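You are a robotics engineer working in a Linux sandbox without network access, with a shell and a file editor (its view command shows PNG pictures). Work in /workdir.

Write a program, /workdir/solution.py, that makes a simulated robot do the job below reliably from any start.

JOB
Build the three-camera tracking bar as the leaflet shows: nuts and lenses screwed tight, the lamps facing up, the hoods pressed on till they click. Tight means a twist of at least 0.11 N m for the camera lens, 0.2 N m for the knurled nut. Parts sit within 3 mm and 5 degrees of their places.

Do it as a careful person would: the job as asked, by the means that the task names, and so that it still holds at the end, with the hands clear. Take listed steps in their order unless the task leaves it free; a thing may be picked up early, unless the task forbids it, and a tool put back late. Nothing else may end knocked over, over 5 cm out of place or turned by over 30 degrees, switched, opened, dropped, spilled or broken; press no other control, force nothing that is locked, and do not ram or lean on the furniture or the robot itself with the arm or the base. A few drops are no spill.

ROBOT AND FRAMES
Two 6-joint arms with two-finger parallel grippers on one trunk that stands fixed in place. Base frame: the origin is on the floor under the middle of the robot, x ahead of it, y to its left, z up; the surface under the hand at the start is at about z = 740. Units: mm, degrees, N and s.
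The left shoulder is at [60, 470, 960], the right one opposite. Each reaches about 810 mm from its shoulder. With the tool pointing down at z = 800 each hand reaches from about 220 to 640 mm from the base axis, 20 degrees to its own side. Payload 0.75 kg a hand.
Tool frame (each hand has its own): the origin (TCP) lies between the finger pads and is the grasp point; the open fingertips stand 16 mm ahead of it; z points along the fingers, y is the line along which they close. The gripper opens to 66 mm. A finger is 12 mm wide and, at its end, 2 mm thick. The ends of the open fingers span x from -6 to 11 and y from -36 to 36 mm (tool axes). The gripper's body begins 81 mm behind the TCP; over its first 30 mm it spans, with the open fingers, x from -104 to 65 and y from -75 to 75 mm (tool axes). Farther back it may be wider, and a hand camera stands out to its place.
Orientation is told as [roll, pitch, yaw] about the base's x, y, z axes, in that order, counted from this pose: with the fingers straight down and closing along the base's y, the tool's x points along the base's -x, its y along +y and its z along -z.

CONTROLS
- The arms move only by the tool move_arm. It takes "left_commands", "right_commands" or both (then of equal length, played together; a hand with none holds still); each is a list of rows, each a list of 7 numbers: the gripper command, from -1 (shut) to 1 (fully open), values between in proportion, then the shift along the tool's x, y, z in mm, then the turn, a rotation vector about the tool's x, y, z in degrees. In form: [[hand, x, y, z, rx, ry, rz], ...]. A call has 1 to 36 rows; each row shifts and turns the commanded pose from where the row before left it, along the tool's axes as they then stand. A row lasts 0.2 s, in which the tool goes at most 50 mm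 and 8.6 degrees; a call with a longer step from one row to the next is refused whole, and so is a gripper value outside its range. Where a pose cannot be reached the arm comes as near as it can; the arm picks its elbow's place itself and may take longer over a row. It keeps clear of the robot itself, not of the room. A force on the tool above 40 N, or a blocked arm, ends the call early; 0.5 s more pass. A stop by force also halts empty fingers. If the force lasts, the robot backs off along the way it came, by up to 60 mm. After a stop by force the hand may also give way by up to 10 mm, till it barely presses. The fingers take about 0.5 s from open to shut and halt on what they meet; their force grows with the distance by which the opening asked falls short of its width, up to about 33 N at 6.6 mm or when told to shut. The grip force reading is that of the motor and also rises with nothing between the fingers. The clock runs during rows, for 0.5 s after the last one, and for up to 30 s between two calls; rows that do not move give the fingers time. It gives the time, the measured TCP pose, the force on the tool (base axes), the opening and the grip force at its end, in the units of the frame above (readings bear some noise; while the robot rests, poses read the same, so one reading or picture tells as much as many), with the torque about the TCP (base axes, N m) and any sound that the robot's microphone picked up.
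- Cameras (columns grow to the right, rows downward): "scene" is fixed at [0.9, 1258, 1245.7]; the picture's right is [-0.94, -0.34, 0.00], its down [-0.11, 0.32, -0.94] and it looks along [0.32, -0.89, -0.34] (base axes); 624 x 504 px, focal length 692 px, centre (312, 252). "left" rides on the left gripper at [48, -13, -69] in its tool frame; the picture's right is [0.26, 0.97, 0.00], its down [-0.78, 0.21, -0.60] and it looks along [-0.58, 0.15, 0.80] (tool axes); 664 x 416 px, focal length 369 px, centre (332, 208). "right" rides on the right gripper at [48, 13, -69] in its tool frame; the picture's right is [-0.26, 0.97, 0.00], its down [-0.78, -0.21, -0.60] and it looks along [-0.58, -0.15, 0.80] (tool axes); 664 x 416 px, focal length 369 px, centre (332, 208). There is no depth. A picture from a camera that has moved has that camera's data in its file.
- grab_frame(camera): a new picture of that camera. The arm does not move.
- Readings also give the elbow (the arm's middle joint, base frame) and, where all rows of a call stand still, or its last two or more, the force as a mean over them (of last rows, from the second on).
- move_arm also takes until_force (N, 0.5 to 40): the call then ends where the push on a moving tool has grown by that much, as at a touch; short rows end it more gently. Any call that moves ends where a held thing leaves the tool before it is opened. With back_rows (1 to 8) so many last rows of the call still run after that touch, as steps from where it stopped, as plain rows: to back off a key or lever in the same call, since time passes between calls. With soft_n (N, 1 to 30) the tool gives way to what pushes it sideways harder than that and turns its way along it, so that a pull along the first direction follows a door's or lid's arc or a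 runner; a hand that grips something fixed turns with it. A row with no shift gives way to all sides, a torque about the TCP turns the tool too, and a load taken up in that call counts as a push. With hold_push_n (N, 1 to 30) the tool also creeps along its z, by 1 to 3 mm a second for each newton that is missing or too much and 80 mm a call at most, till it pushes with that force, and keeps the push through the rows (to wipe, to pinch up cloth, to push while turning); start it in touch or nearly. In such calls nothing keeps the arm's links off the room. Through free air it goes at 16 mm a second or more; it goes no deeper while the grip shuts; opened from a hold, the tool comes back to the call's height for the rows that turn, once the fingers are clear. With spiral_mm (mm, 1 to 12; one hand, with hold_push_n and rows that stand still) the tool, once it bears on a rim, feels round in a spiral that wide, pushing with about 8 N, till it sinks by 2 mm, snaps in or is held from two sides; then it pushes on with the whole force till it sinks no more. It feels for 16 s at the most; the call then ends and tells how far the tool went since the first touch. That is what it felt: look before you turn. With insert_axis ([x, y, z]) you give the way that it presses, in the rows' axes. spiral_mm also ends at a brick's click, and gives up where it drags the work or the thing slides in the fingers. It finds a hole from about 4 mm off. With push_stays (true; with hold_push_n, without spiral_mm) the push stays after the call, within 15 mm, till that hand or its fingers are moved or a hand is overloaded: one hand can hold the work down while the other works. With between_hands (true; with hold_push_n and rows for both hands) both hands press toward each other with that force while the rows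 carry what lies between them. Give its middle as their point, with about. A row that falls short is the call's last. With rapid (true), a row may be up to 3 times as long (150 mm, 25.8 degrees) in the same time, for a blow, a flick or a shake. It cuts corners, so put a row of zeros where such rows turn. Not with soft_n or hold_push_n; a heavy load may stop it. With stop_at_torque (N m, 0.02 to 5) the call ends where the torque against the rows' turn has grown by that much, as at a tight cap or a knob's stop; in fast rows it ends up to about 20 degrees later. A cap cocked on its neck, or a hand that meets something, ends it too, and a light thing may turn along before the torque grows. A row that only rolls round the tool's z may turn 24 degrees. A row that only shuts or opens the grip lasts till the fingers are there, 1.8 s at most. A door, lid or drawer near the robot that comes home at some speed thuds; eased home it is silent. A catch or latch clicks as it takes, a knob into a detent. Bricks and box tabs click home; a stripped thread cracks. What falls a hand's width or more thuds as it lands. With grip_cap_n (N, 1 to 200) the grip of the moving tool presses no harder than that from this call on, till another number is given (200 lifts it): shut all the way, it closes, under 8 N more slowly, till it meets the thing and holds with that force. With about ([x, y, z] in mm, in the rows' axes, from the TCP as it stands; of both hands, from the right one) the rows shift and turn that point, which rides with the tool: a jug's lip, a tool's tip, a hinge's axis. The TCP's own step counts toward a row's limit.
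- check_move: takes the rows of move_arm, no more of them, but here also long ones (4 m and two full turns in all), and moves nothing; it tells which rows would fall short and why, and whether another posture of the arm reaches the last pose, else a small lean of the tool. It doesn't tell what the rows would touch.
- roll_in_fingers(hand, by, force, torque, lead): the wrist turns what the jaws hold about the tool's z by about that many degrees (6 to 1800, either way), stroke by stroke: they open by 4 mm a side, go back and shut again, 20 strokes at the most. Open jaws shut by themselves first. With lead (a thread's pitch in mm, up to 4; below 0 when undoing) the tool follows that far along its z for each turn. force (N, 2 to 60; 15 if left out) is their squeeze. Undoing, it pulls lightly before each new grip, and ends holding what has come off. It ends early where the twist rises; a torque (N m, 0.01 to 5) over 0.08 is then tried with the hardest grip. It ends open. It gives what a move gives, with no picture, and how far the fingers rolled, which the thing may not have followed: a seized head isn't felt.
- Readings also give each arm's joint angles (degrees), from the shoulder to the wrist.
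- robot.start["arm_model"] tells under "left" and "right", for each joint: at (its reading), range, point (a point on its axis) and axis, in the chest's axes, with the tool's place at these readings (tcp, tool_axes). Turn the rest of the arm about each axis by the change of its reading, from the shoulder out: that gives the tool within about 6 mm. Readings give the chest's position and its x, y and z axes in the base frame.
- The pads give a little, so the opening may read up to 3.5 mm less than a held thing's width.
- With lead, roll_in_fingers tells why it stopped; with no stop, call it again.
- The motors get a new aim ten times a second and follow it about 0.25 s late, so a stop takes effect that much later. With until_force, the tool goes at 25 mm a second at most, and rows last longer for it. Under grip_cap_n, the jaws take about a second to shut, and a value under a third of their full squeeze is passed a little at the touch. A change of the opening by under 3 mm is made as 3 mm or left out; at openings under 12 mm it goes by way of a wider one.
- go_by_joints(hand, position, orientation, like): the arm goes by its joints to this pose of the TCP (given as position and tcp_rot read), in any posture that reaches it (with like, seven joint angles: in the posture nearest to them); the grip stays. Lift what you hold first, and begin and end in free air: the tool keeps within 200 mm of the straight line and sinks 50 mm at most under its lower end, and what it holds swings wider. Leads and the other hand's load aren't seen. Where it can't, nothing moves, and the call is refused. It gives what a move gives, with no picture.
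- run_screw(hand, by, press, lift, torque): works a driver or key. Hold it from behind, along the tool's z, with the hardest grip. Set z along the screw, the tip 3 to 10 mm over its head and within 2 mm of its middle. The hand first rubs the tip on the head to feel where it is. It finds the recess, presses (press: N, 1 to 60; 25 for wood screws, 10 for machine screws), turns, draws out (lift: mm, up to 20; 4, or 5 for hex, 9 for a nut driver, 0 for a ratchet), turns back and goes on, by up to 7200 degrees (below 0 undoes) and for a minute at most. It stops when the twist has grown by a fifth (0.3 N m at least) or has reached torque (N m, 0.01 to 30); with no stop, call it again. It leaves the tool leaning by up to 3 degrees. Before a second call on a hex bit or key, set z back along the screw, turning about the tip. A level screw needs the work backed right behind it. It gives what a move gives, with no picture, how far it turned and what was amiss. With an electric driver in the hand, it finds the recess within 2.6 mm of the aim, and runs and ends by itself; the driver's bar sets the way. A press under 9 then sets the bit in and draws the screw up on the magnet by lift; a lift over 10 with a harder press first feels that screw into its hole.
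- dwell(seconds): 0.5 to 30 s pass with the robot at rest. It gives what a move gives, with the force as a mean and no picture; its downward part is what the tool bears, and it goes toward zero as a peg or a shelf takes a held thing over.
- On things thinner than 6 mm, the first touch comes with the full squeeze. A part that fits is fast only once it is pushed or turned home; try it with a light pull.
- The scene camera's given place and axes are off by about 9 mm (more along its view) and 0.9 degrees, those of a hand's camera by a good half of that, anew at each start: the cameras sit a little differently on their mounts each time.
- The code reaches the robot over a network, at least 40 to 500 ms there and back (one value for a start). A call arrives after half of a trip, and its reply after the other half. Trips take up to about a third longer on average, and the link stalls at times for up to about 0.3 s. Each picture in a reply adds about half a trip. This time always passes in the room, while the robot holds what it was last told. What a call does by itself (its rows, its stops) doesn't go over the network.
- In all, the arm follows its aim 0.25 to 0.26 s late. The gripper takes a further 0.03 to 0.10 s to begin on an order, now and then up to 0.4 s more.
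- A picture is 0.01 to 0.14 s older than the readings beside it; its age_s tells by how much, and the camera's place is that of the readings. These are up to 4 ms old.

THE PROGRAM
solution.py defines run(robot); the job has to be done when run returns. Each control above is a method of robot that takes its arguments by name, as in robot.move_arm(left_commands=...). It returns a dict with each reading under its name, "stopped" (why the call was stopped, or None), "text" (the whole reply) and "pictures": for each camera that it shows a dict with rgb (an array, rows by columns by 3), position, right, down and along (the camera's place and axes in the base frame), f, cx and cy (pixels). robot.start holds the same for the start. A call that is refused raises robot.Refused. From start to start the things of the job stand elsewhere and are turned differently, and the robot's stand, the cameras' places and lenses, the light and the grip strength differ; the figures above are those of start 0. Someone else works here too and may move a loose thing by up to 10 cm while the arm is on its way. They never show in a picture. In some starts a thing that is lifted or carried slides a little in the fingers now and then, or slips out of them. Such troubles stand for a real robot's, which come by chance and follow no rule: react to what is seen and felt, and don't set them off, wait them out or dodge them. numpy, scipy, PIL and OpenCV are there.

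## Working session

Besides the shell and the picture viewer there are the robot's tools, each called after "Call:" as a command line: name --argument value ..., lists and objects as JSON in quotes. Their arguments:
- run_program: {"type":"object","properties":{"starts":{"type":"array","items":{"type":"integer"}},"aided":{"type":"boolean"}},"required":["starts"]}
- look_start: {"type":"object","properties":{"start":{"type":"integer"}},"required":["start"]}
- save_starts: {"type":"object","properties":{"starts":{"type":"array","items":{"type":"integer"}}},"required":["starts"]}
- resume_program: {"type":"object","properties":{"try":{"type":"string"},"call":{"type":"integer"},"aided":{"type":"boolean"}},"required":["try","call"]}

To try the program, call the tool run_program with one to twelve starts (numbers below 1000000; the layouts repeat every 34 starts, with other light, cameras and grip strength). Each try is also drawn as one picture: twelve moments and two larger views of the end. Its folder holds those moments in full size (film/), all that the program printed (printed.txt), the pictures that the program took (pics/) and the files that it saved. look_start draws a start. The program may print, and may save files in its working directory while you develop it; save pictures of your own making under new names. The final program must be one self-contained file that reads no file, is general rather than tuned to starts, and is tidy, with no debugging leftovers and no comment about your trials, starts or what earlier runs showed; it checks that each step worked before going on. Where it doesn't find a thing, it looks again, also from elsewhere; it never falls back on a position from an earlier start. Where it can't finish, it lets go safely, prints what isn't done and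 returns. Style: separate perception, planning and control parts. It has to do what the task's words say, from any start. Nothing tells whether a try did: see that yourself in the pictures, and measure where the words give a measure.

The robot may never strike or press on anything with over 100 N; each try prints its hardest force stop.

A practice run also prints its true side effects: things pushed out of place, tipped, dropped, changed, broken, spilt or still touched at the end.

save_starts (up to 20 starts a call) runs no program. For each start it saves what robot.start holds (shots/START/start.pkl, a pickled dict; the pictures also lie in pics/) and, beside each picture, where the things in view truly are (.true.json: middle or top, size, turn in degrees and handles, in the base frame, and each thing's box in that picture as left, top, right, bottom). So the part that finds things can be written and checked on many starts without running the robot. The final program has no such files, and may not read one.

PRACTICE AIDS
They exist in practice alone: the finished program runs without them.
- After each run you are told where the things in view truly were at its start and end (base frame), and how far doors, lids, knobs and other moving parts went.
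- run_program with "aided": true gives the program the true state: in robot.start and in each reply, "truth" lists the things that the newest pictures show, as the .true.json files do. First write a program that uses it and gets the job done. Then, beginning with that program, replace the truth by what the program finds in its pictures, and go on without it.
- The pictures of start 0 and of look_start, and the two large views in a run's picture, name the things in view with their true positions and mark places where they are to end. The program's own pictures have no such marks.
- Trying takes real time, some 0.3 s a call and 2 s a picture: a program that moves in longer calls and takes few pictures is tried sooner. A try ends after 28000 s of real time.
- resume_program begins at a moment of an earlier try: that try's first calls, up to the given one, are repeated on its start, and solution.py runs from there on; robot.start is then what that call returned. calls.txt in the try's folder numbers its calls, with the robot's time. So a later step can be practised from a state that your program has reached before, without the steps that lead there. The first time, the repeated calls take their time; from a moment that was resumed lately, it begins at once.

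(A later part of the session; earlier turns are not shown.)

```bash
cd /workdir; cat src/a_geometry.py src/b_kinematics.py
```

```text
import itertools

import cv2
import numpy as np
from scipy import ndimage, optimize
from scipy.spatial.transform import Rotation


# ======================================================================================
# Geometry
# ======================================================================================

X, Y, Z = np.eye(3)
TOOL_DOWN = np.diag([-1.0, 1.0, -1.0])


def unit(v):
    v = np.asarray(v, float)
    return v / np.maximum(np.linalg.norm(v, axis=-1, keepdims=True), 1e-12)


def turn(rotvec):
    """Rotation matrix of a rotation vector (radians)."""
    return cv2.Rodrigues(np.asarray(rotvec, float).reshape(3))[0]


def turn_about(axis, degrees):
    return turn(unit(axis) * np.radians(degrees))


def rotvec_of(rotation):
    return Rotation.from_matrix(rotation).as_rotvec()


def turn_between(a, b):
    """Shortest rotation that takes direction a to direction b."""
    a, b = unit(a), unit(b)
    axis = np.cross(a, b)
    return turn(unit(axis) * np.arctan2(np.linalg.norm(axis), a @ b))


def angle_between(a, b):
    return float(np.degrees(np.arccos(np.clip(unit(a) @ unit(b), -1, 1))))


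def wrap(angle, period=360.0):
    return (angle + period / 2) % period - period / 2


def heading(v):
    return float(np.degrees(np.arctan2(v[1], v[0])))


def level(degrees):
    """Horizontal unit vector with this heading."""
    return np.array([np.cos(np.radians(degrees)), np.sin(np.radians(degrees)), 0.0])


def frame(rotation=None, position=(0, 0, 0)):
    pose = np.eye(4)
    if rotation is not None:
        pose[:3, :3] = rotation
    pose[:3, 3] = position
    return pose


def shift(x=0.0, y=0.0, z=0.0):
    return frame(None, (x, y, z))


def moved(pose, by):
    return frame(pose[:3, :3], pose[:3, 3] + by)


def inverse(pose):
    return frame(pose[:3, :3].T, -pose[:3, :3].T @ pose[:3, 3])


def carry(pose, points):
    return np.asarray(points, float) @ pose[:3, :3].T + pose[:3, 3]


def between(a, b, part):
    """The pose that far on the straight way from a to b."""
    return frame(a[:3, :3] @ turn(part * rotvec_of(a[:3, :3].T @ b[:3, :3])), a[:3, 3] + part * (b[:3, 3] - a[:3, 3]))


def nudge(step):
    """Pose of a six-vector: shift in mm, then rotation vector in radians."""
    return frame(turn(step[3:]), step[:3])


def step_of(pose):
    return np.r_[pose[:3, 3], rotvec_of(pose[:3, :3])]


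def adjoint(pose):
    """Takes a small step in the pose's own frame to the frame that the pose is given in."""
    rotation, (x, y, z) = pose[:3, :3], pose[:3, 3]
    cross = np.array([[0, -z, y], [z, 0, -x], [-y, x, 0]])
    return np.block([[rotation, cross @ rotation], [np.zeros((3, 3)), rotation]])


def spread(mm, degrees):
    """Covariance of a pose from standard deviations along and about its axes."""
    return np.diag(np.r_[np.broadcast_to(mm, 3), np.radians(np.broadcast_to(degrees, 3))] ** 2)


def nearest_rotation(matrix):
    u, _, vt = np.linalg.svd(matrix)
    return u @ vt
from a_geometry import *
# ======================================================================================
# Kinematics
# ======================================================================================

WRIST_TO_TCP = 200.0


class Chain:
    """The six joints of one arm, as the robot describes them. Angles are in radians."""

    def __init__(self, model, chest):
        self.listed = [i for i, axis in enumerate(model["axis"]) if np.any(axis)]
        self.home = self.angles(model["at"])
        self.low, self.high = np.radians(model["range"])[self.listed].T
        self.points = carry(chest, np.array(model["point"])[self.listed])
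        self.axes = unit(np.array(model["axis"])[self.listed] @ chest[:3, :3].T)
        self.tool = chest @ frame(nearest_rotation(np.array(model["tool_axes"]).T), model["tcp"])
        self.shoulder = self.points[1]

    def angles(self, readings):
        return np.radians(readings)[self.listed]

    def pose_and_jacobian(self, joints):
        rotation, position = np.eye(3), np.zeros(3)
        axes, points = np.empty((2, 6, 3))
        for i, angle in enumerate(joints - self.home):
            axes[i], points[i] = rotation @ self.axes[i], rotation @ self.points[i] + position
            rotation = rotation @ turn(self.axes[i] * angle)
            position = points[i] - rotation @ self.points[i]
        pose = frame(rotation, position) @ self.tool
        return pose, np.vstack([np.cross(axes, pose[:3, 3] - points).T, axes.T])

    def pose(self, joints):
        return self.pose_and_jacobian(joints)[0]

    def nearest(self, pose, joints):
        """The joint angles that come nearest to a pose, sought from the given ones, and the miss in mm."""
        scale = np.repeat([1.0, WRIST_TO_TCP], 3)
        for _ in range(25):
            now, jacobian = self.pose_and_jacobian(joints)
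            miss = scale * np.r_[pose[:3, 3] - now[:3, 3], rotvec_of(pose[:3, :3] @ now[:3, :3].T)]
            if np.linalg.norm(miss) < 0.01:
                break
            jacobian *= scale[:, None]
            step = np.linalg.solve(jacobian.T @ jacobian + 4 * np.eye(6), jacobian.T @ miss)
            joints = joints + step / max(1.0, np.abs(step).max() / 0.4)
        return joints, np.linalg.norm(miss)

    def stretch(self, pose):
        """How far the wrist is from the shoulder with the tool at this pose."""
        return float(np.linalg.norm(pose[:3, 3] - WRIST_TO_TCP * pose[:3, 2] - self.shoulder))

    def posture(self, pose):
        """Joint angles for a pose with the elbow up and the wrist bent down, or None."""
        wrist = pose[:3, 3] - WRIST_TO_TCP * pose[:3, 2] - self.shoulder
        joints = np.radians([0.0, 10.0, 80.0, 0.0, 80.0, 0.0])
        joints[0] = np.radians(heading(wrist)) * self.axes[0, 2]
        now, jacobian = self.pose_and_jacobian(joints)
        twist = turn_between(now[:3, 2], pose[:3, 2]) @ now[:3, 0]
        joints[5] = (np.arctan2(np.cross(twist, pose[:3, 0]) @ pose[:3, 2], twist @ pose[:3, 0])
                     * np.sign(jacobian[3:, 5] @ now[:3, 2]))
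        joints, miss = self.nearest(pose, joints)
        joints[5] = wrap(joints[5], 2 * np.pi)
        return joints if miss < 0.1 and joints[4] > np.radians(12) and self.allows(joints) else None

    def allows(self, joints, margin=np.radians(9)):
        return bool(np.all(joints > self.low + margin) and np.all(joints < self.high - margin))


def orientation(roll, pitch, yaw):
    """The tool's axes for angles as the robot tells them."""
    return Rotation.from_euler("xyz", (roll, pitch, yaw), degrees=True).as_matrix() @ TOOL_DOWN


def hand_axes(yaw, lean=0.0):
    """Tool axes with the hand camera facing along yaw, and the fingers leaning that way by lean."""
    return turn_about(Z, yaw) @ turn_about(Y, -lean) @ TOOL_DOWN
```

```bash
cd /workdir; cat src/c_vision.py
```

```text
from a_geometry import *
# ======================================================================================
# Perception: pictures, edge models and their fitting
# ======================================================================================

TABLE = 740.0
TABLE_NEAR, TABLE_FAR, TABLE_SIDE = 225.0, 790.0, 640.0    # the part of the table where things may lie

RED, GREEN, BLUE, LIGHT, ANY = range(5)      # what changes across an edge
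CUE_STEP = np.array([0.10, 0.06, 0.05, 0.22, 0.10])    # a clear change of each cue


def outside(excess):
    """Signed distance to a solid, from how far points lie beyond each pair of its faces."""
    return np.linalg.norm(np.maximum(excess, 0), axis=1) + np.minimum(excess.max(1), 0)


class Box:
    def __init__(self, size, bottom, top, at=(0.0, 0.0)):
        half = np.broadcast_to(size, 2) / 2
        self.low = np.r_[np.subtract(at, half), bottom]
        self.high = np.r_[np.add(at, half), top]

    def shifted(self, by):
        return Box((self.high - self.low)[:2], self.low[2] + by[2], self.high[2] + by[2],
                   (self.high + self.low)[:2] / 2 + by[:2])

    def span(self, eye, rays):
        """Where each ray from the eye enters and leaves, in lengths of the ray."""
        rays = np.where(np.abs(rays) < 1e-9, 1e-9, rays)
        a, b = (self.low - eye) / rays, (self.high - eye) / rays
        return np.minimum(a, b).max(1), np.maximum(a, b).min(1)

    def corners(self):
        return np.array(list(itertools.product(*zip(self.low, self.high))))

    def distance(self, points):
        return outside(np.maximum(self.low - points, points - self.high))


class Cylinder:
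    def __init__(self, diameter, bottom, top, at=(0.0, 0.0)):
        self.radius, self.bottom, self.top, self.at = diameter / 2, bottom, top, np.array(at, float)

    def shifted(self, by):
        return Cylinder(2 * self.radius, self.bottom + by[2], self.top + by[2], self.at + by[:2])

    def span(self, eye, rays):
        offset, flat = eye[:2] - self.at, rays[:, :2]
        a, b = np.maximum((flat ** 2).sum(1), 1e-12), flat @ offset
        root = b * b - a * (offset @ offset - self.radius ** 2)
        width = np.sqrt(np.maximum(root, 0))
        rise = np.where(np.abs(rays[:, 2]) < 1e-9, 1e-9, rays[:, 2])
        low, high = (self.bottom - eye[2]) / rise, (self.top - eye[2]) / rise
        enter = np.maximum((-b - width) / a, np.minimum(low, high))
        leave = np.minimum((-b + width) / a, np.maximum(low, high))
        return enter, np.where(root > 0, leave, enter - 1)

    def corners(self):
        return np.array([np.r_[self.at, z] + self.radius * level(angle)
                         for angle in range(0, 360, 30) for z in (self.bottom, self.top)])

    def distance(self, points):
        return outside(np.c_[np.linalg.norm(points[:, :2] - self.at, axis=1) - self.radius,
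                             np.maximum(self.bottom - points[:, 2], points[:, 2] - self.top)])


class Shape:
    """A part as the cameras see it: solids that hide things, and points along its edges.

    Each edge point has a tangent, a direction to its inner side, and two cues: one for when it
    is seen against the part itself and one for when it is on the outline. A cue is (channel,
    sign of the inner side), or None where that edge is of no use.
    """

    def __init__(self, outline):
        self.outline = outline
        self.solids, self.barrels = [], []
        self.points, self.tangents, self.inwards = np.zeros((3, 0, 3))
        self.cues = np.zeros((0, 4), int)

    def solid(self, body, *holes):
        self.solids.append((body, holes))

    def include(self, other, x, z):
        """Adds another shape, fitted at this place along and above this one's origin."""
        by = np.array([x, 0.0, z])
        self.solids += [(body.shifted(by), [hole.shifted(by) for hole in holes]) for body, holes in other.solids]
        self.barrels += [(radius, at + by[:2], heights + z, cues) for radius, at, heights, cues in other.barrels]
        self.points = np.vstack([self.points, other.points + by])
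        self.tangents = np.vstack([self.tangents, other.tangents])
        self.inwards = np.vstack([self.inwards, other.inwards])
        self.cues = np.vstack([self.cues, other.cues])

    def _cues(self, cue, outline, count):
        outline = self.outline if outline == "same" else outline
        return np.tile([*(cue or (-1, 0)), *(outline or (-1, 0))], (count, 1))

    def _add(self, points, tangents, inwards, cue, outline):
        self.points = np.vstack([self.points, points])
        self.tangents = np.vstack([self.tangents, np.broadcast_to(tangents, points.shape)])
        self.inwards = np.vstack([self.inwards, np.broadcast_to(inwards, points.shape)])
        self.cues = np.vstack([self.cues, self._cues(cue, outline, len(points))])

    def line(self, a, b, inward, cue=None, outline="same", gap=2.5):
        a, b = np.array(a, float), np.array(b, float)
        count = max(2, round(np.linalg.norm(b - a) / gap))
        part = (np.arange(count)[:, None] + 0.5) / count
        self._add(a + part * (b - a), unit(b - a), unit(inward), cue, outline)

    def rectangle(self, size, z, cue=None, at=(0, 0), slope=0.0, corner=1.0, **options):
        half, middle = np.broadcast_to(size, 2) / 2, np.r_[at, z]
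        for out, along, reach, length in ((X, Y, *half), (Y, X, *half[::-1])):
            for side in (-1, 1):
                mid, arm = middle + side * reach * out, (length - corner) * along
                self.line(mid - arm, mid + arm, slope * Z - side * out, cue, **options)

    def uprights(self, size, bottom, top, cue=None, **options):
        half = np.broadcast_to(size, 2) / 2
        for sx, sy in ((1, 1), (1, -1), (-1, 1), (-1, -1)):
            x, y = half * (sx, sy)
            self.line((x, y, bottom), (x, y, top), (-sx, -sy, 0), cue, **options)

    def circle(self, diameter, z, cue=None, at=(0, 0), slope=0.0, outline="same", count=40, hole=False):
        angle = np.arange(count) * 2 * np.pi / count
        out = np.c_[np.cos(angle), np.sin(angle), np.zeros(count)]
        self._add(np.r_[at, z] + out * diameter / 2, np.cross(Z, out), unit(slope * Z + (out if hole else -out)),
                  cue, outline)

    def barrel(self, diameter, bottom, top, cue=None, at=(0, 0), outline="same", count=8):
        heights = bottom + (np.arange(count) + 0.5) / count * (top - bottom)
        self.barrels.append((diameter / 2, np.array(at, float), heights, self._cues(cue, outline, count)))

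    def blocks(self, eye, rays, before=np.inf):
        """Which rays from the eye (in the part's frame) meet it before that length."""
        blocked = np.zeros(len(rays), bool)
        for body, holes in self.solids:
            enter, leave = body.span(eye, rays)
            enter, leave = np.maximum(enter, 0), np.minimum(leave, before)
            hit = leave > enter
            for hole in holes if hit.any() else ():
                hole_enter, hole_leave = hole.span(eye, rays)
                hit &= ~((hole_enter <= enter + 1e-6) & (hole_leave >= leave - 1e-6))
            blocked |= hit
        return blocked

    def distance(self, points):
        return np.min([body.distance(points) for body, _ in self.solids], axis=0)

    def seen_from(self, eye):
        """The visible edge points: (points, tangents, inward directions, channels, signs)."""
        lists = [[self.points], [self.tangents], [self.inwards], [self.cues]]
        for radius, at, heights, cues in self.barrels:
            offset = eye[:2] - at
            distance = np.linalg.norm(offset)
            for side in (-1, 1) if distance > 1.05 * radius else ():
                out = level(heading(offset) + side * np.degrees(np.arccos(radius / distance)))
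                points = np.r_[at, 0] + radius * out + heights[:, None] * Z
                for collected, new in zip(lists, (points, Z + 0 * points, 0 * points - out, cues)):
                    collected.append(new)
        points, tangents, inwards, cues = map(np.vstack, lists)
        rays = points - eye
        across = unit(np.cross(rays, tangents))
        across *= np.sign((across * inwards).sum(1, keepdims=True) + 1e-9)
        short = 1 - 0.4 / np.linalg.norm(rays, axis=1)
        visible = ~self.blocks(eye, rays - 0.1 * across, short)
        on_outline = ~self.blocks(eye, rays - 0.6 * across)
        cue = np.where(on_outline[:, None], cues[:, 2:], cues[:, :2])
        keep = visible & (cue[:, 0] >= 0)
        return points[keep], tangents[keep], across[keep], cue[keep, 0], cue[keep, 1]


def over_table(points, margin=0.0):
    x, y = points[..., 0], points[..., 1]
    return (x > TABLE_NEAR + margin) & (x < TABLE_FAR - margin) & (np.abs(y) < TABLE_SIDE - margin)


def grown(mask, margin):
    return cv2.dilate(mask.astype(np.uint8), cv2.getStructuringElement(cv2.MORPH_ELLIPSE, (2 * margin + 1,) * 2)) > 0


def camera_pose(shot):
    return frame(nearest_rotation(np.array([shot["right"], shot["down"], shot["along"]], float).T), shot["position"])


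class Picture:
    """One picture of a hand camera, in colours relative to the table's, and the camera's true pose."""

    def __init__(self, shot, pose, hulls=()):
        """hulls are the corners, in the base frame, of things that ride along in front of the camera."""
        self.f, self.centre = shot["f"], np.array([shot["cx"], shot["cy"]]) - 0.5
        self.height, self.width = shot["rgb"].shape[:2]
        self.pose = pose
        self.free = ~self.covered(hulls, 5)
        self.colour = cv2.GaussianBlur(np.float32(shot["rgb"] / self.table_colour(shot["rgb"])), (0, 0), 0.8)
        self.layers = self.colour @ np.float32([(1, -0.5, -0.5), (-0.5, 1, -0.5), (-0.5, -0.5, 1), (1, 1, 1)]).T
        self.light = self.layers[..., LIGHT] / 3
        self.tints = self.layers[..., :3].transpose(2, 0, 1) / (3 * self.light + 0.25)

    def table_colour(self, rgb):
        """The colour of the bare table: the largest light area where the table should be."""
        rows, columns = np.mgrid[:self.height:4, :self.width:4].reshape(2, -1)
        free = self.free[rows, columns]
        placed = free & over_table(self.on_plane(np.c_[columns, rows], TABLE), 100)
        pixels = rgb[rows, columns][placed if placed.sum() > 500 else free] + 1.0
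        return np.median(pixels[pixels[:, 1] > 0.75 * np.percentile(pixels[:, 1], 93)], axis=0)

    def covered(self, hulls, margin=0):
        """The pixels that these convex bodies cover, each given by its corners."""
        mask = np.zeros((self.height, self.width), np.uint8)
        for hull in hulls:
            corners = carry(inverse(self.pose), hull)
            near, far = corners[corners[:, 2] < 3], corners[corners[:, 2] >= 3]
            cuts = [a + (b - a) * (3 - a[2]) / (b[2] - a[2]) for a in near for b in far]
            if len(far):
                pixels = self.pixels(np.vstack([far] + cuts)).round().astype(np.int32)
                cv2.fillConvexPoly(mask, cv2.convexHull(pixels), 1)
        return grown(mask, margin)

    def on_plane(self, pixels, z):
        """Where the rays through these pixels meet a level plane."""
        rays = self.rays(pixels) @ self.pose[:3, :3].T
        return self.pose[:3, 3] + rays * (z - self.pose[2, 3]) / np.minimum(rays[..., 2:], -1e-3)

    def pixels_of(self, points):
        return self.pixels(carry(inverse(self.pose), points))

    def pixels(self, points):
        """Pixels of points given in the camera's frame."""
        return points[..., :2] / np.maximum(points[..., 2:], 1e-3) * self.f + self.centre

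    def rays(self, pixels):
        pixels = np.asarray(pixels, float)
        return np.concatenate([(pixels - self.centre) / self.f, np.ones_like(pixels[..., :1])], -1)

    def usable(self, pixels):
        column, row = np.round(pixels).astype(int).T
        inside = (column >= 3) & (column < self.width - 3) & (row >= 3) & (row < self.height - 3)
        return inside & self.free[row.clip(0, self.height - 1), column.clip(0, self.width - 1)]

    def sample(self, pixels):
        pixels = pixels.astype(np.float32)
        return cv2.remap(self.layers, pixels[..., 0], pixels[..., 1], cv2.INTER_LINEAR, borderMode=cv2.BORDER_REPLICATE)


class Edges:
    """The edges of a shape as they fall in a picture, with the shape at a pose in the camera's frame."""

    def __init__(self, picture, shape, pose, hidden_by=()):
        points, tangents, inwards, channels, signs = shape.seen_from(inverse(pose)[:3, 3])
        seen = carry(pose, points)
        pixels = picture.pixels(seen)
        keep = (seen[:, 2] > 20) & picture.usable(pixels.clip(-9, 9999))
        for other, other_pose in hidden_by:
            back = inverse(other_pose)
            keep &= ~other.blocks(back[:3, 3], seen @ back[:3, :3].T, 0.99)
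        along = unit(picture.pixels(carry(pose, points + 0.1 * tangents)) - pixels)
        inner = picture.pixels(carry(pose, points + 0.1 * inwards)) - pixels
        normals = along[:, ::-1] * (1, -1)
        normals *= np.sign((normals * inner).sum(1, keepdims=True) + 1e-12)
        self.picture, self.points, self.pixels = picture, points[keep], pixels[keep]
        self.normals, self.channels, self.signs = normals[keep], channels[keep], signs[keep]
        self.share = keep.sum() / max(len(keep), 1)

    def strengths(self, reach):
        """How clear an edge of the right kind is at each whole pixel along each normal."""
        steps = np.arange(-reach - 1, reach + 2)
        line = self.pixels[:, None] + steps[None, :, None] * self.normals[:, None]
        side = self.normals[:, None, ::-1] * (1, -1)
        profiles = sum(self.picture.sample(line + k * side) for k in (-1.2, 0, 1.2)).transpose(2, 0, 1) / 3
        brightness = ndimage.uniform_filter1d(profiles[LIGHT], 15, axis=1, mode="nearest")[:, 1:-1] + 0.25
        slopes = (profiles[..., 2:] - profiles[..., :-2]) / brightness
        mixed = np.sqrt(9 * (slopes[:3] ** 2).sum(0) + slopes[3] ** 2)
        slopes = np.concatenate([slopes, mixed[None]])[self.channels, np.arange(len(line))]
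        signs = np.where(self.channels == ANY, 1, self.signs)
        return slopes * (signs / CUE_STEP[self.channels])[:, None]

    def match(self, reach):
        """Offset along each normal to the likeliest edge, and that edge's strength."""
        strength = self.strengths(reach + 1)
        left, mid, right = strength[:, :-2], strength[:, 1:-1], strength[:, 2:]
        steps = np.arange(-reach, reach + 1)
        merit = np.where((mid >= left) & (mid > right), np.sqrt(mid.clip(0, 3)), 0)
        best = (merit * np.exp(-(steps / reach) ** 2)).argmax(1)
        left, mid, right, merit = (a[np.arange(len(best)), best] for a in (left, mid, right, merit))
        offsets = steps[best] + ((left - right) / np.minimum(left - 2 * mid + right, -1e-6) / 2).clip(-0.5, 0.5)
        open_view = self.picture.usable(self.pixels + offsets[:, None] * self.normals)
        return offsets, merit ** 2 * open_view

    def best_slide(self, reach, step=2):
        """The shift in the picture, up to reach pixels, at which most edges fall on edges."""
        strength = ndimage.maximum_filter1d(self.strengths(int(1.42 * reach) + 2).clip(0, 1), step + 1, axis=1)
        steps = np.arange(-reach, reach + 1, step)
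        slides = np.stack(np.meshgrid(steps, steps), -1).reshape(-1, 2)
        index = np.round(self.normals @ slides.T).astype(int) + strength.shape[1] // 2
        merit = np.take_along_axis(strength, index, 1).mean(0)
        return slides[(merit * (1 - 0.1 * (slides ** 2).sum(1) / reach ** 2)).argmax()]

    def jacobian(self, pose):
        """Where the points fall along their normals at this pose, and how a step of it moves them."""
        seen = carry(pose, self.points)
        offsets = ((self.picture.pixels(seen) - self.pixels) * self.normals).sum(1)
        slope = np.c_[self.normals, -(self.normals * seen[:, :2]).sum(1) / seen[:, 2]]
        slope = (slope * self.picture.f / seen[:, 2:]) @ pose[:3, :3]
        return offsets, np.hstack([slope, np.cross(self.points, slope)])


class Fit:
    """A shape's fitted pose. Of its edge points, count (a share of all) are in view, and support agree."""

    def __init__(self, pose, information=None, support=0.0, count=0, share=0.0):
        self.pose, self.support, self.count, self.share = pose, support, count, share
        self.information = np.zeros((6, 6)) if information is None else information


def fit_shape(picture, shape, guess, doubt, slide=0, reaches=(8, 5, 3, 3), hidden_by=()):
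    """Fits a shape's edges to a picture. guess is in the camera's frame, doubt its covariance."""
    pose, prior = guess, np.linalg.inv(doubt)
    for round_, reach in enumerate(((slide,) if slide else ()) + tuple(reaches)):
        edges = Edges(picture, shape, pose, hidden_by)
        if len(edges.points) < 12:
            return Fit(guess)
        if slide and round_ == 0:
            wanted, clear = edges.normals @ edges.best_slide(slide), np.ones(len(edges.points))
        else:
            wanted, clear = edges.match(reach)
        trust = clear.clip(0, 1) * (clear > 0.2) * min(1.0, 60 / len(clear))
        for scale in (reach, reach / 2, reach / 3, reach / 4):
            offsets, jacobian = edges.jacobian(pose)
            miss = wanted - offsets
            weights = trust / (1 + (miss / scale) ** 2) ** 2
            information = jacobian.T @ (jacobian * weights[:, None])
            pull = jacobian.T @ (weights * miss) + prior @ step_of(inverse(pose) @ guess)
            pose = pose @ nudge(np.linalg.solve(information + prior, pull))
    agreed = (np.abs(wanted - edges.jacobian(pose)[0]) < 1.3) * (2 * clear).clip(0, 1)
    return Fit(pose, information, float(agreed.mean()), len(agreed), edges.share)
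```

```bash
cd /workdir; cat src/d_parts.py src/e_finding.py
```

```text
from c_vision import *
# ======================================================================================
# Perception: the parts' looks and measures (mm; a part's origin is the middle of its foot)
# ======================================================================================

STATIONS = (-160.0, 0.0, 160.0)          # pockets, along the chassis
STUDS = (-80.0, 80.0)
BOARDS = (-116.0, -44.0, 44.0, 116.0)    # green circuit boards


def chassis_shape():
    shape = Shape((RED, 1))
    shape.solid(Box((420.6, 68.6), 3.3, 11))
    shape.solid(Box((420.6, 68.6), 3.3, 15.3), Box((411, 58.8), -1, 99))
    shape.rectangle((420.6, 68.6), 15.3, slope=-1, gap=4)
    shape.rectangle((420.6, 68.6), 3.3, slope=1, gap=4)
    for x in STATIONS:
        shape.solid(Box(41.7, 11, 18.1, (x, 0)), Box(34.2, -1, 99, (x, 0)))
        shape.solid(Box(41.7, 11, 19.7, (x, 0)), Box(37.3, -1, 99, (x, 0)))
        shape.rectangle(41.7, 19.7, (RED, -1), (x, 0), outline=None)
        shape.rectangle(34.2, 18.1, (RED, 1), (x, 0))
    for x in BOARDS:
        shape.rectangle((32.1, 24.3), 11.6, (GREEN, 1), (x, 0))
    for x in STUDS:
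        shape.solid(Cylinder(14, 11, 40.5, (x, 0)))
        shape.solid(Cylinder(8.3, 11, 59, (x, 0)))
    return shape


def cover_shape():
    shape = Shape((LIGHT, -1))
    shape.solid(Box((410, 57.8), 0, 32.9))
    shape.rectangle((410, 57.8), 32.9, (ANY, 1), slope=-1, gap=4)
    shape.rectangle((410, 57.8), 0, slope=1, gap=4)
    shape.uprights((410, 57.8), 0, 32.9)
    for x in STATIONS:
        shape.solid(Cylinder(46.5, 32.9, 35.7, (x, 0)), Cylinder(44.4, 0, 99, (x, 0)))
        shape.circle(31.2, 33, (ANY, 1), (x, 0))
    for x in STUDS:
        shape.circle(9, 33, (LIGHT, -1), (x, 0), count=16)
    return shape


def camera_shape():
    shape = Shape((ANY, 1))
    shape.solid(Box(33.6, 0, 28.2))
    shape.solid(Box(31.6, 0, 29.4))
    shape.solid(Cylinder(19.8, 0, 35.8))
    shape.rectangle(33.6, 28.2, (ANY, 1), corner=3, slope=-1)
    shape.rectangle(33.6, 0.2, corner=3, slope=1)
    shape.circle(12.7, 37, (BLUE, 1), outline=(BLUE, 1))
    shape.circle(19.8, 35.8, (ANY, 1), count=24)
    return shape


def nut_shape():
    shape = Shape((ANY, 1))
    shape.solid(Cylinder(26.5, 5.8, 15.6))
    shape.circle(26.5, 15.6, (ANY, 1), slope=-1)
    shape.circle(26.5, 5.8, slope=1)
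    shape.circle(8.2, 16, (LIGHT, -1), count=20)
    shape.barrel(26.5, 6.8, 14.6, count=5)
    return shape


def lens_shape():
    shape = Shape((LIGHT, -1))
    shape.solid(Cylinder(26.8, 0.4, 33.7))
    shape.circle(26.8, 0.4, slope=1)
    shape.circle(26.8, 33.7, slope=-1)
    shape.barrel(26.8, 1, 12.7)
    shape.barrel(27.7, 17, 31)
    shape.circle(27.1, 13.9, (LIGHT, 1), slope=100, outline=None)
    shape.circle(27.1, 15.7, (LIGHT, 1), slope=-100, outline=None)
    shape.circle(20, 33.8, (BLUE, 1))
    return shape


def tube_shape(cue, outer, inner, height):
    shape = Shape((cue, 1))
    shape.solid(Cylinder(outer, 0, height), Cylinder(inner, -1, 99))
    shape.circle(outer, height, slope=-1, count=60)
    shape.circle(outer, 0, slope=1, count=60)
    shape.barrel(outer, 0, height)
    shape.circle(inner, height, (cue, 1), count=48, hole=True)
    shape.circle(inner, 0, slope=1, count=48, hole=True)
    return shape


def fingers_shape(opening):
    """The finger tips' outline in the tool frame."""
    shape = Shape((LIGHT, -1))
    for side in (-1, 1):
        far, near = (np.array([x, side * opening / 2, 17.2]) for x in (-0.8, 9.1))
        outer = near + side * 2.17 * Y
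        shape.line(far + 0.7 * X, near - 0.7 * X, (0, side, -1), (LIGHT, -1), gap=0.7)
        shape.line(far - Z / 2, far + 40 * np.array([-0.362, side * 0.1, -1]), (1, side, 0), (LIGHT, -1), gap=1.5)
        shape.line(outer - Z / 2, outer + 30 * np.array([0.195, side * 0.428, -1]), (-1, -side * 0.2, -0.3),
                   (LIGHT, -1), gap=1.5)
    return shape


FINGER_HULLS = (np.array([(-0.8, 0, 17.2), (9.1, 0, 17.2), (9.1, 2.2, 17.2), (-0.8, 2.2, 17.2),
                          (-22.5, 6, -43), (20.8, 4, -43), (20.8, 28, -43), (-22.5, 28, -43)]),
                np.array([(x, y, z) for x, z in ((20, -36), (28.5, -47), (28.5, -60), (-20, -60), (-20, -36))
                          for y in (5, 32)]))


def finger_hulls(tool, opening):
    return [carry(tool, (hull + opening / 2 * Y) * (1, side, 1)) for side in (-1, 1) for hull in FINGER_HULLS]


def red(picture):
    return picture.tints[RED] > 0.12


def green(picture):
    return grown(picture.tints[GREEN] > 0.045, 1)


def slate(picture):
    return (picture.tints[BLUE] > 0.045) & (picture.light < 0.55)


def black(picture):
    return (picture.light < 0.42) & (np.abs(picture.tints).max(0) < 0.07)


def silver(picture):
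    return (cv2.GaussianBlur(picture.tints[BLUE], (0, 0), 1) > 0.018) & (picture.light > 0.45)


def bare(picture):
    return (cv2.GaussianBlur(picture.tints[BLUE], (0, 0), 1) < 0.014) & (np.abs(picture.tints).max(0) < 0.05)


class Kind:
    """A kind of part.

    width is what the fingers close on, with their tips at the height tip over its foot. It looks the
    same after a turn by period (0: it is round), and can rest on the table at the tilts in rests.
    """

    def __init__(self, name, count, shape, colour, width, height, tip, period=0, rests=(0,)):
        self.name, self.count, self.shape, self.colour = name, count, shape, colour
        self.width, self.height, self.tip, self.period, self.rests = width, height, tip, period, rests
        self.long = period == 180

    def resting(self, place, yaw, tilt=0):
        """The pose of such a part with its middle over this place on the table."""
        rise = (self.width if tilt == 90 else self.height) / 2
        return frame(turn_about(Z, yaw) @ turn_about(Y, tilt), (*place[:2], TABLE + rise)) @ shift(z=-self.height / 2)


CHASSIS = Kind("chassis", 1, chassis_shape(), red, 68.6, 15, 12.5, period=180)
COVER = Kind("cover", 1, cover_shape(), slate, 57.8, 33, 11, period=180)
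CAMERA = Kind("camera", 3, camera_shape(), silver, 33.6, 37, 14, period=90)
NUT = Kind("nut", 2, nut_shape(), silver, 26.5, 16, 3)
LENS = Kind("lens", 3, lens_shape(), black, 27.2, 34, 15, rests=(90, 0))
RING = Kind("lamp ring", 3, tube_shape(GREEN, 42.6, 29.9, 9.5), green, 42.6, 9.5, 2.5)
HOOD = Kind("hood", 3, tube_shape(RED, 54.6, 47.2, 34.4), red, 54.6, 34.4, 14)
SMALL_KINDS = (HOOD, RING, LENS, CAMERA, NUT)
from b_kinematics import *
from d_parts import *
# ======================================================================================
# Perception: finding things in a picture
# ======================================================================================

GOOD_SUPPORT = 0.66


def on_table(x, y, yaw):
    return frame(turn_about(Z, yaw), (x, y, TABLE))


def blobs(mask, least=12):
    """Middle, area and mask of each connected patch."""
    count, labels, stats, middles = cv2.connectedComponentsWithStats(mask.astype(np.uint8))
    return [(middles[i], stats[i, cv2.CC_STAT_AREA], labels == i) for i in range(1, count)
            if stats[i, cv2.CC_STAT_AREA] >= least]


def outline(picture, shape, pose, margin=0):
    """The pixels that a shape covers, holes included."""
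    return picture.covered([carry(pose, body.corners()) for body, _ in shape.solids], margin)


def sight(picture, shape, guess, doubt, axes=np.eye(3), slide=0.0, hidden_by=(), **options):
    """Fits a shape near a pose; guess and result are in the base frame, doubt is along axes, slide in mm."""
    back, own = inverse(picture.pose), np.kron(np.eye(2), guess[:3, :3].T @ axes)
    distance = max(shape.distance(inverse(back @ guess)[None, :3, 3])[0], 60)
    fit = fit_shape(picture, shape, back @ guess, own @ doubt @ own.T, int(slide * picture.f / distance),
                    hidden_by=[(other, back @ pose) for other, pose in hidden_by], **options)
    fit.pose, fit.distance = picture.pose @ fit.pose, distance
    return fit


def resting_poses(kind, place):
    for tilt in kind.rests:
        for yaw in range(0, 360, 45) if tilt == 90 else range(0, max(kind.period, 1), 30):
            yield kind.resting(place, yaw, tilt)


def find_small(picture, kind, wanted, hidden_by):
    """Fits a part of this kind to each patch of its colour among the wanted pixels."""
    for middle, area, patch in blobs(kind.colour(picture) & wanted, 40):
        place = picture.on_plane(middle, TABLE + kind.height * (0.85 if kind.colour is silver else 0.5))
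        distance = np.linalg.norm(place - picture.pose[:3, 3])
        size = area * (distance / picture.f / kind.width) ** 2
        if not (over_table(place) and distance < 520 and 0.2 < size < 3.5):
            continue
        fit = max((sight(picture, kind.shape, guess, spread((8, 8, 2), (0.4, 0.4, 25)), slide=14, hidden_by=hidden_by)
                   for guess in resting_poses(kind, place)), key=lambda fit: fit.support * min(fit.share, 0.7))
        inside = outline(picture, kind.shape, fit.pose, 2)
        around = grown(inside, 10) & ~inside & wanted
        if (fit.support > GOOD_SUPPORT and fit.share > 0.6 and inside[patch].mean() > 0.7
                and bare(picture)[around].sum() > 0.6 * around.sum()):
            yield fit


def find_long(picture, shape, colour, height, wanted, hidden_by):
    """Fits the cover or the bar to a long patch of its colour, of which one end must be in view."""
    length, fits = np.ptp(shape.points[:, 0]), []
    for _, _, patch in blobs(colour(picture) & wanted, 1500):
        points = picture.on_plane(np.argwhere(patch)[::5, ::-1], TABLE + height)
        if over_table(points).mean() < 0.8:
            continue
        middle, sides, angle = cv2.minAreaRect(np.float32(points[:, :2]))
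        pose = on_table(*middle, 90 + wrap(angle + 90 * (sides[1] > sides[0]) - 90, 180))
        for end in (-1, 1) if 130 < max(sides) < length + 90 else ():
            fits.append(sight(picture, shape, pose @ shift(x=end * (length - max(sides)) / 2),
                              spread((12, 12, 2), (0.4, 0.4, 6)), slide=20, hidden_by=hidden_by,
                              reaches=(12, 8, 5, 3, 3)))
    fits = [fit for fit in fits if fit.support > 0.82 and fit.share > 0.4]
    return max(fits, key=lambda fit: fit.support ** 3 * fit.share, default=None)


def find_chassis(picture):
    """Fits the bare chassis from pairs of its green boards; needs only a rough camera pose."""
    eye, fits = picture.pose[:3, 3], []
    boards = [picture.on_plane(middle, TABLE + 11.6)
              for middle, _, patch in blobs((picture.tints[GREEN] > 0.08) & picture.free, 40)
              if red(picture)[grown(patch, 5) & ~patch].mean() > 0.2]
    for a, b in itertools.combinations(sorted(boards, key=lambda point: point[1]), 2):
        for first, second in zip(BOARDS, BOARDS[1:]):
            scale = (second - first) / np.linalg.norm(b - a)
            if 0.8 < scale < 1.25:
                guess = frame(turn_about(Z, heading(b - a)), eye + scale * (a - eye)) @ shift(-first, 0, -11.6)
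                fits.append(fit_shape(picture, CHASSIS.shape, inverse(picture.pose) @ guess,
                                      spread(15, 5), reaches=(14, 9, 5, 3, 3)))
    fits = [fit for fit in fits if fit.support > 0.75 and fit.count > 150]
    return max(fits, key=lambda fit: fit.support ** 3 * fit.count, default=None)


def find_fingers(picture, mount, opening):
    """Fits the finger tips, which tells how the camera really sits on the hand."""
    doubt = adjoint(mount) @ spread((4, 4, 8), 0.3) @ adjoint(mount).T
    fit = fit_shape(picture, fingers_shape(opening), inverse(mount), doubt, reaches=(60, 40, 25, 12, 6, 3, 3))
    return fit if fit.support > 0.8 else None


def misfit(fit, pose, noise):
    """How far a pose in the camera's frame is from a fit, in standard deviations."""
    covariance = np.linalg.inv(4 * fit.information + 1e-6 * np.eye(6)) + noise
    return np.linalg.solve(np.linalg.cholesky(covariance), step_of(inverse(fit.pose) @ pose))


class Calibration:
    """What an arm's readings leave out: each joint's offset and the camera's true place on the hand."""

    def __init__(self, chain, given_mount):
        self.chain, self.given_mount = chain, given_mount
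        self.finger_fits, self.sightings = [], []
        self.set(np.zeros(12))

    DOUBT = np.r_[np.radians([1.2, 0.8, 0.8, 3, 1.5, 4]), 4, 4, 8, np.radians([0.35] * 3)]

    def set(self, values):
        self.values, self.offsets, self.mount = values, values[:6], self.given_mount @ nudge(values[6:])

    def tool(self, joints):
        return self.chain.pose(joints + self.offsets)

    def misfits(self, places):
        """All misfits of this arm's pictures, with the chassis at these places."""
        found = [self.values / self.DOUBT]
        found += [misfit(fit, inverse(self.mount), spread(0.3, 0.1)) for fit in self.finger_fits]
        for joints, fit, place in self.sightings:
            lever = adjoint(inverse(self.mount @ fit.pose))
            seen = inverse(self.tool(joints) @ self.mount) @ places[place]
            found.append(misfit(fit, seen, lever @ spread(0.7, 0.25) @ lever.T))
        return np.concatenate(found)


def calibrate(calibrations):
    """Adjusts the arms' calibrations together, so that all their views of the chassis agree."""
    starts = {}
    for calibration in calibrations:
        for joints, fit, place in calibration.sightings:
            pose = calibration.tool(joints) @ calibration.mount @ fit.pose
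            starts[place] = (*pose[:2, 3], heading(pose[:3, 0]))
    scale = np.r_[np.tile(Calibration.DOUBT, len(calibrations)), np.ones(3 * len(starts))]

    def misfits(values):
        own, shared = np.split(values * scale, [12 * len(calibrations)])
        places = {place: on_table(*value) for place, value in zip(starts, shared.reshape(-1, 3))}
        for calibration, value in zip(calibrations, own.reshape(-1, 12)):
            calibration.set(value)
        return np.concatenate([calibration.misfits(places) for calibration in calibrations])

    values = np.concatenate([calibration.values for calibration in calibrations] + list(starts.values())) / scale
    return misfits(optimize.least_squares(misfits, values, loss="soft_l1", f_scale=2.0, max_nfev=20).x)
```

```bash
cd /workdir; cat src/f_world.py src/g_arm.py
```

```text
from e_finding import *
import copy
# ======================================================================================
# Perception: what is where on the table
# ======================================================================================


class Thing:
    """A part, or the bar as built so far, where it was last seen."""

    def __init__(self, kind, pose, seen_from=np.inf):
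        self.kind, self.shape, self.pose, self.seen_from = kind, kind.shape, pose, seen_from
        self.original = self

    @property
    def middle(self):
        return carry(self.pose, self.kind.height / 2 * Z)

    @property
    def tilt(self):
        return angle_between(self.pose[:3, 2], Z)

    @property
    def lying(self):
        return 45 < self.tilt < 135

    @property
    def radius(self):
        """Of the patch of table that it covers."""
        return np.hypot(self.kind.width, self.kind.height if self.lying else self.kind.width * (self.kind.period > 0)) / 2

    def levelled(self):
        """Its pose, turned about its middle into the nearest way of resting."""
        axis = self.pose[:3, 2]
        rest = axis * (1, 1, 0) if self.lying else Z * np.sign(axis[2])
        return frame(turn_between(axis, rest) @ self.pose[:3, :3], self.middle) @ shift(z=-self.kind.height / 2)

    def distance(self, points):
        return self.shape.distance(carry(inverse(self.pose), points))

    def at(self, pose):
        """The same thing, imagined at another pose."""
        twin = copy.copy(self)
        twin.pose = pose
        return twin


class World:
    """The bar, the loose parts and how well each bit of the table has been searched."""

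    CELLS = np.array([(x, y, TABLE + 15) for x in range(260, 780, 20) for y in range(-620, 621, 20)])

    def __init__(self):
        self.bar = Thing(CHASSIS, None)
        self.bar.shape = chassis_shape()
        self.parts, self.fitted = [], []
        self.unsearched = np.ones(len(self.CELLS))
        self.nearest_x = np.inf

    @property
    def things(self):
        return ([] if self.bar.pose is None else [self.bar]) + self.parts

    def loose(self, kind):
        return [part for part in self.parts if part.kind is kind]

    def fitted_count(self, kind):
        return sum(slot.kind is kind for slot in self.fitted)

    def missing(self):
        """The kinds of which not all parts are accounted for."""
        return [CHASSIS] * (self.bar.pose is None) + [kind for kind in (COVER, *SMALL_KINDS)
                                                      if len(self.loose(kind)) + self.fitted_count(kind) < kind.count]

    def fit(self, part, slot):
        """The part now belongs to the bar."""
        self.parts.remove(part)
        self.fitted.append(slot)
        self.bar.shape.include(part.shape, slot.x, slot.seat)

    def lose(self, thing):
        """The thing is not where it was; it is likeliest to be found near there."""
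        self.unsearched = np.maximum(self.unsearched, 0.05 + 3 * np.exp(
            -(np.linalg.norm(self.CELLS[:, :2] - thing.middle[:2], axis=1) / 130) ** 2))
        if thing is self.bar:
            thing.pose = None
        else:
            self.parts.remove(thing)

    def in_front(self, picture, thing):
        """The shapes and poses of the things that may hide this one."""
        line = np.linspace(thing.middle, picture.pose[:3, 3], 20)
        return [(other.shape, other.pose) for other in self.things
                if other is not thing and (thing.kind.long or other.distance(line).min() < 40)]

    def notice(self, picture, held=None):
        """Takes in a picture: checks the things that it should show, and looks for others."""
        wanted = picture.free.copy()
        for thing in self.things:
            if thing is held or self.confirm(picture, thing):
                wanted &= ~outline(picture, thing.shape, thing.pose, 4)
        hiders = [(thing.shape, thing.pose) for thing in self.things]
        if self.bar.pose is None:
            colour, height = (slate, 35) if self.fitted_count(COVER) else (red, 12)
            fit = find_long(picture, self.bar.shape, colour, height, wanted, hiders)
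            if fit:
                self.bar.pose, self.bar.seen_from = fit.pose, fit.distance
                wanted &= ~outline(picture, self.bar.shape, fit.pose, 4)
        for kind in (COVER, *SMALL_KINDS):
            if self.fitted_count(kind) == kind.count:
                continue
            hiders = [(thing.shape, thing.pose) for thing in self.things if thing.kind.long or thing is held]
            fits = ([find_long(picture, kind.shape, slate, 22, wanted, hiders)] if kind is COVER
                    else find_small(picture, kind, wanted, hiders))
            for fit in filter(None, fits):
                self.add(Thing(kind, fit.pose, fit.distance), held)
                wanted &= ~outline(picture, kind.shape, fit.pose, 4)
        self.unsearched[self.in_view(picture, picture.pose)] *= 0.2

    def add(self, new, held):
        for old in list(self.parts):
            overlap = np.linalg.norm(old.middle - new.middle) < (old.kind.width + new.kind.width) / 2.5
            if old is not held and (overlap or old.kind is new.kind is COVER):
                self.parts.remove(old)
        self.parts.append(new)
        self.nearest_x = min(self.nearest_x, new.middle[0])

    def confirm(self, picture, thing):
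        """Measures a thing anew if it is in view. False if the picture doesn't bear its pose out."""
        long = thing.kind.long
        guess, hiders = thing.levelled(), self.in_front(picture, thing)
        back = inverse(picture.pose)
        edges = Edges(picture, thing.shape, back @ guess, [(shape, back @ pose) for shape, pose in hiders])
        if (len(edges.points) < 60 if long else edges.share < 0.45) or thing.distance(picture.pose[None, :3, 3]) > 480:
            return True
        if thing is self.bar:
            guess[2, 3] = TABLE
        guesses = [guess]
        if thing.lying:
            guesses.append(guess @ frame(turn_about(Y, 180), thing.kind.height * Z))
        doubt = spread((4, 4, 2), (0.4, 0.4, 1.5 if long else 6))
        fit = max((sight(picture, thing.shape, guess, doubt, slide=slide, hidden_by=hiders)
                   for guess in guesses for slide in (0, 12)), key=lambda fit: fit.support)
        if fit.support > GOOD_SUPPORT:
            if fit.distance < max(250, thing.seen_from):
                thing.pose, thing.seen_from = fit.pose, fit.distance
            return True
        pixels = outline(picture, thing.shape, thing.pose) & picture.free
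        for shape, pose in hiders:
            pixels &= ~outline(picture, shape, pose, 3)
        if long and fit.support < 0.45 and fit.count > 100 or pixels.sum() > 100 and thing.kind.colour(picture)[pixels].mean() < 0.12:
            self.lose(thing)
        return False

    def in_view(self, picture, camera):
        """Which cells a picture like this one shows well, taken with the camera at that pose."""
        seen = carry(inverse(camera), self.CELLS)
        distance, pixels = np.linalg.norm(seen, axis=1), picture.pixels(seen).clip(-99, 9999)
        shown = (distance < 470) & (camera[2, 3] - TABLE > 0.55 * distance)
        for step in ((20, 0), (-20, 0), (0, 20), (0, -20)):
            shown &= picture.usable(pixels + step)
        return shown
from e_finding import *
# ======================================================================================
# Control: the arms
# ======================================================================================

FULL_OPENING = 66.0
ROW_SHIFT, ROW_TURN, ROWS_PER_CALL = 46.0, 8.0, 36
FRICTION_BAND = np.radians([0.33, 0.62, 0.36, 0.08, 0.03, 0.1])    # how far each joint trails its aim


class Setback(Exception):
    """A step did not go as planned; the job looks again and tries anew."""


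def eased(length):
    """Fractions of a way that takes length rows at full speed, with a gentle start and end."""
    count = max(2, int(np.ceil(length)) + 3)
    speeds = np.minimum(np.minimum(np.arange(count) + 1.0, np.arange(count, 0, -1) - 0.5) / 2.5, 1.0)
    return np.cumsum(speeds) / speeds.sum()


def between(a, b, part):
    return frame(a[:3, :3] @ turn(part * rotvec_of(a[:3, :3].T @ b[:3, :3])), a[:3, 3] + part * (b[:3, 3] - a[:3, 3]))


def rows_between(a, b, speed=ROW_SHIFT, swing=ROW_TURN):
    step = step_of(inverse(a) @ b)
    return max(np.linalg.norm(step[:3]) / speed, np.degrees(np.linalg.norm(step[3:])) / swing)


class Arm:
    """One arm with its hand and camera. Poses are true poses: the calibration is applied here.

    A joint only moves once its aim leads it by more than its friction band, so every move is
    planned in joint angles, and each joint's aim is put ahead by that band.
    """

    def __init__(self, rig, side):
        start = rig.robot.start
        self.rig, self.side, self.sign = rig, side, 1 if side == "left" else -1
        self.chain = Chain(start["arm_model"][side], frame(np.transpose(start["chest axes"]), start["chest position"]))
        self.read(start)
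        shot = start["pictures"][side]
        self.calibration = Calibration(self.chain, inverse(self.chain.pose(self.joints)) @ camera_pose(shot))
        self.table_colours = [table_colour(shot["rgb"])]
        self.aim, self.band, self.grip = self.joints, FRICTION_BAND.copy(), FULL_OPENING

    def read(self, reply):
        told = frame(orientation(*reply[self.side + "_tcp_rot"]), reply[self.side + "_position"])
        self.joints = self.chain.nearest(told, self.chain.angles(reply[self.side + "_joint angles"]))[0]
        self.opening = reply[self.side + "_opening"]
        self.force = np.array(reply[self.side + "_ft_force"])

    @property
    def pose(self):
        return self.calibration.tool(self.joints)

    def posture(self, pose):
        joints = self.chain.posture(pose)
        return None if joints is None else joints - self.calibration.offsets

    def joints_for(self, pose, near):
        return self.chain.nearest(pose, near + self.calibration.offsets)[0] - self.calibration.offsets

    def look(self):
        shot = self.rig.robot.grab_frame(camera=self.side)["pictures"][self.side]
        calibration = self.calibration
        self.joints = self.chain.nearest(camera_pose(shot) @ inverse(calibration.given_mount), self.joints)[0]
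        if len(self.table_colours) < 12:
            self.table_colours.append(table_colour(shot["rgb"]))
        picture = Picture(shot, np.median(self.table_colours, axis=0), self.pose @ calibration.mount)
        picture.free = ~finger_mask(picture, calibration.mount, self.opening)
        return picture

    # Paths are lists of joint angles, one for each row.

    def line(self, *poses, speed=ROW_SHIFT, swing=ROW_TURN):
        path, start = [self.joints], self.pose
        for goal in poses:
            for part in eased(rows_between(start, goal, speed, swing)):
                path.append(self.joints_for(between(start, goal, part), path[-1]))
            start = goal
        return path[1:]

    def arc(self, start, goal):
        marks = [self.chain.pose(start + part * (goal - start)) for part in np.linspace(0, 1, 9)]
        length = 8 * max(rows_between(a, b) for a, b in zip(marks, marks[1:]))
        return [start + part * (goal - start) for part in eased(length)]

    def aims(self, path):
        """The aims that draw the joints along a path against their friction."""
        lead, passed, aims = np.clip(self.aim - self.joints, -self.band, self.band), self.joints, []
        for joints in path:
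            moves = np.abs(joints - passed) > np.radians(0.03)
            lead, passed = np.where(moves, np.sign(joints - passed) * self.band, lead), np.where(moves, joints, passed)
            aims.append(joints + lead)
        return aims

    def rows(self, aims):
        rows, before = [], self.chain.pose(self.aim)
        for aim in aims:
            pose = self.chain.pose(aim)
            count = int(rows_between(before, pose, 49, 8.5)) + 1
            for part in range(count):
                step = step_of(inverse(between(before, pose, part / count)) @ between(before, pose, (part + 1) / count))
                rows.append([self.grip / FULL_OPENING * 2 - 1, *step[:3], *np.degrees(step[3:])])
            before = pose
        return np.array(rows).tolist()

    def follow(self, path, rest=1, **options):
        return self.rig.follow({self: path}, rest, **options)

    def arrive(self):
        """In free air a joint is never farther from its aim than its band."""
        self.aim = self.joints + np.clip(self.aim - self.joints, -self.band, self.band)

    def glide(self, *poses, speed=ROW_SHIFT, swing=ROW_TURN, rest=1):
        """Moves the tool along straight lines through free air."""
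        self.follow(self.line(*poses, speed=speed, swing=swing), rest)
        self.arrive()

    def settle(self, pose, within=0.5, tries=6):
        """Brings the tool over a nearby pose. The big joints move in jerks, so the wrist does the last bit."""
        for _ in range(tries):
            now, jacobian = self.chain.pose_and_jacobian(self.joints + self.calibration.offsets)
            gap = np.r_[pose[:3, 3] - now[:3, 3], rotvec_of(pose[:3, :3] @ now[:3, :3].T)]
            step = np.zeros(6)
            step[3:] = np.linalg.lstsq(jacobian[[0, 1, 5], 3:], gap[[0, 1, 5]], rcond=None)[0] * 0.8
            left = gap - jacobian @ step
            if abs(left[2]) > 2.5 or np.linalg.norm(left[3:]) > np.radians(0.8):
                step = np.linalg.solve(jacobian, gap)
            elif np.linalg.norm(gap[:2]) < within and abs(gap[5]) < np.radians(0.6):
                return True
            length = rows_between(now, self.calibration.tool(self.joints + step), 5, 2) - 1
            self.follow([self.joints + part * step for part in eased(length)], 1)
            self.arrive()
        return False

    def set_grip(self, opening, rest=3, **options):
        self.grip = float(np.clip(opening, 0, FULL_OPENING))
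        return self.rig.play({self: [self.aim] * rest}, **options)


class Rig:
    """The robot with both of its arms."""

    def __init__(self, robot):
        self.robot = robot
        self.left, self.right = self.arms = Arm(self, "left"), Arm(self, "right")

    def call(self, control, **arguments):
        reply = getattr(self.robot, control)(**arguments)
        for arm in self.arms:
            arm.read(reply)
        return reply

    def play(self, aims, **options):
        """Sends the arms through lists of aims together."""
        rows = {arm: arm.rows(aims[arm]) for arm in aims}
        length = max(map(len, rows.values()))
        for arm in rows:
            rows[arm] += [rows[arm][-1][:1] + [0.0] * 6] * (length - len(rows[arm]))
            arm.aim = aims[arm][-1]
        for first in range(0, length, ROWS_PER_CALL):
            commands = {arm.side + "_commands": rows[arm][first:first + ROWS_PER_CALL] for arm in rows}
            reply = self.call("move_arm", **commands, **options)
            if reply["stopped"]:
                break
        return reply

    def follow(self, paths, rest=1, **options):
        return self.play({arm: arm.aims(path + path[-1:] * rest) for arm, path in paths.items()}, **options)
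```

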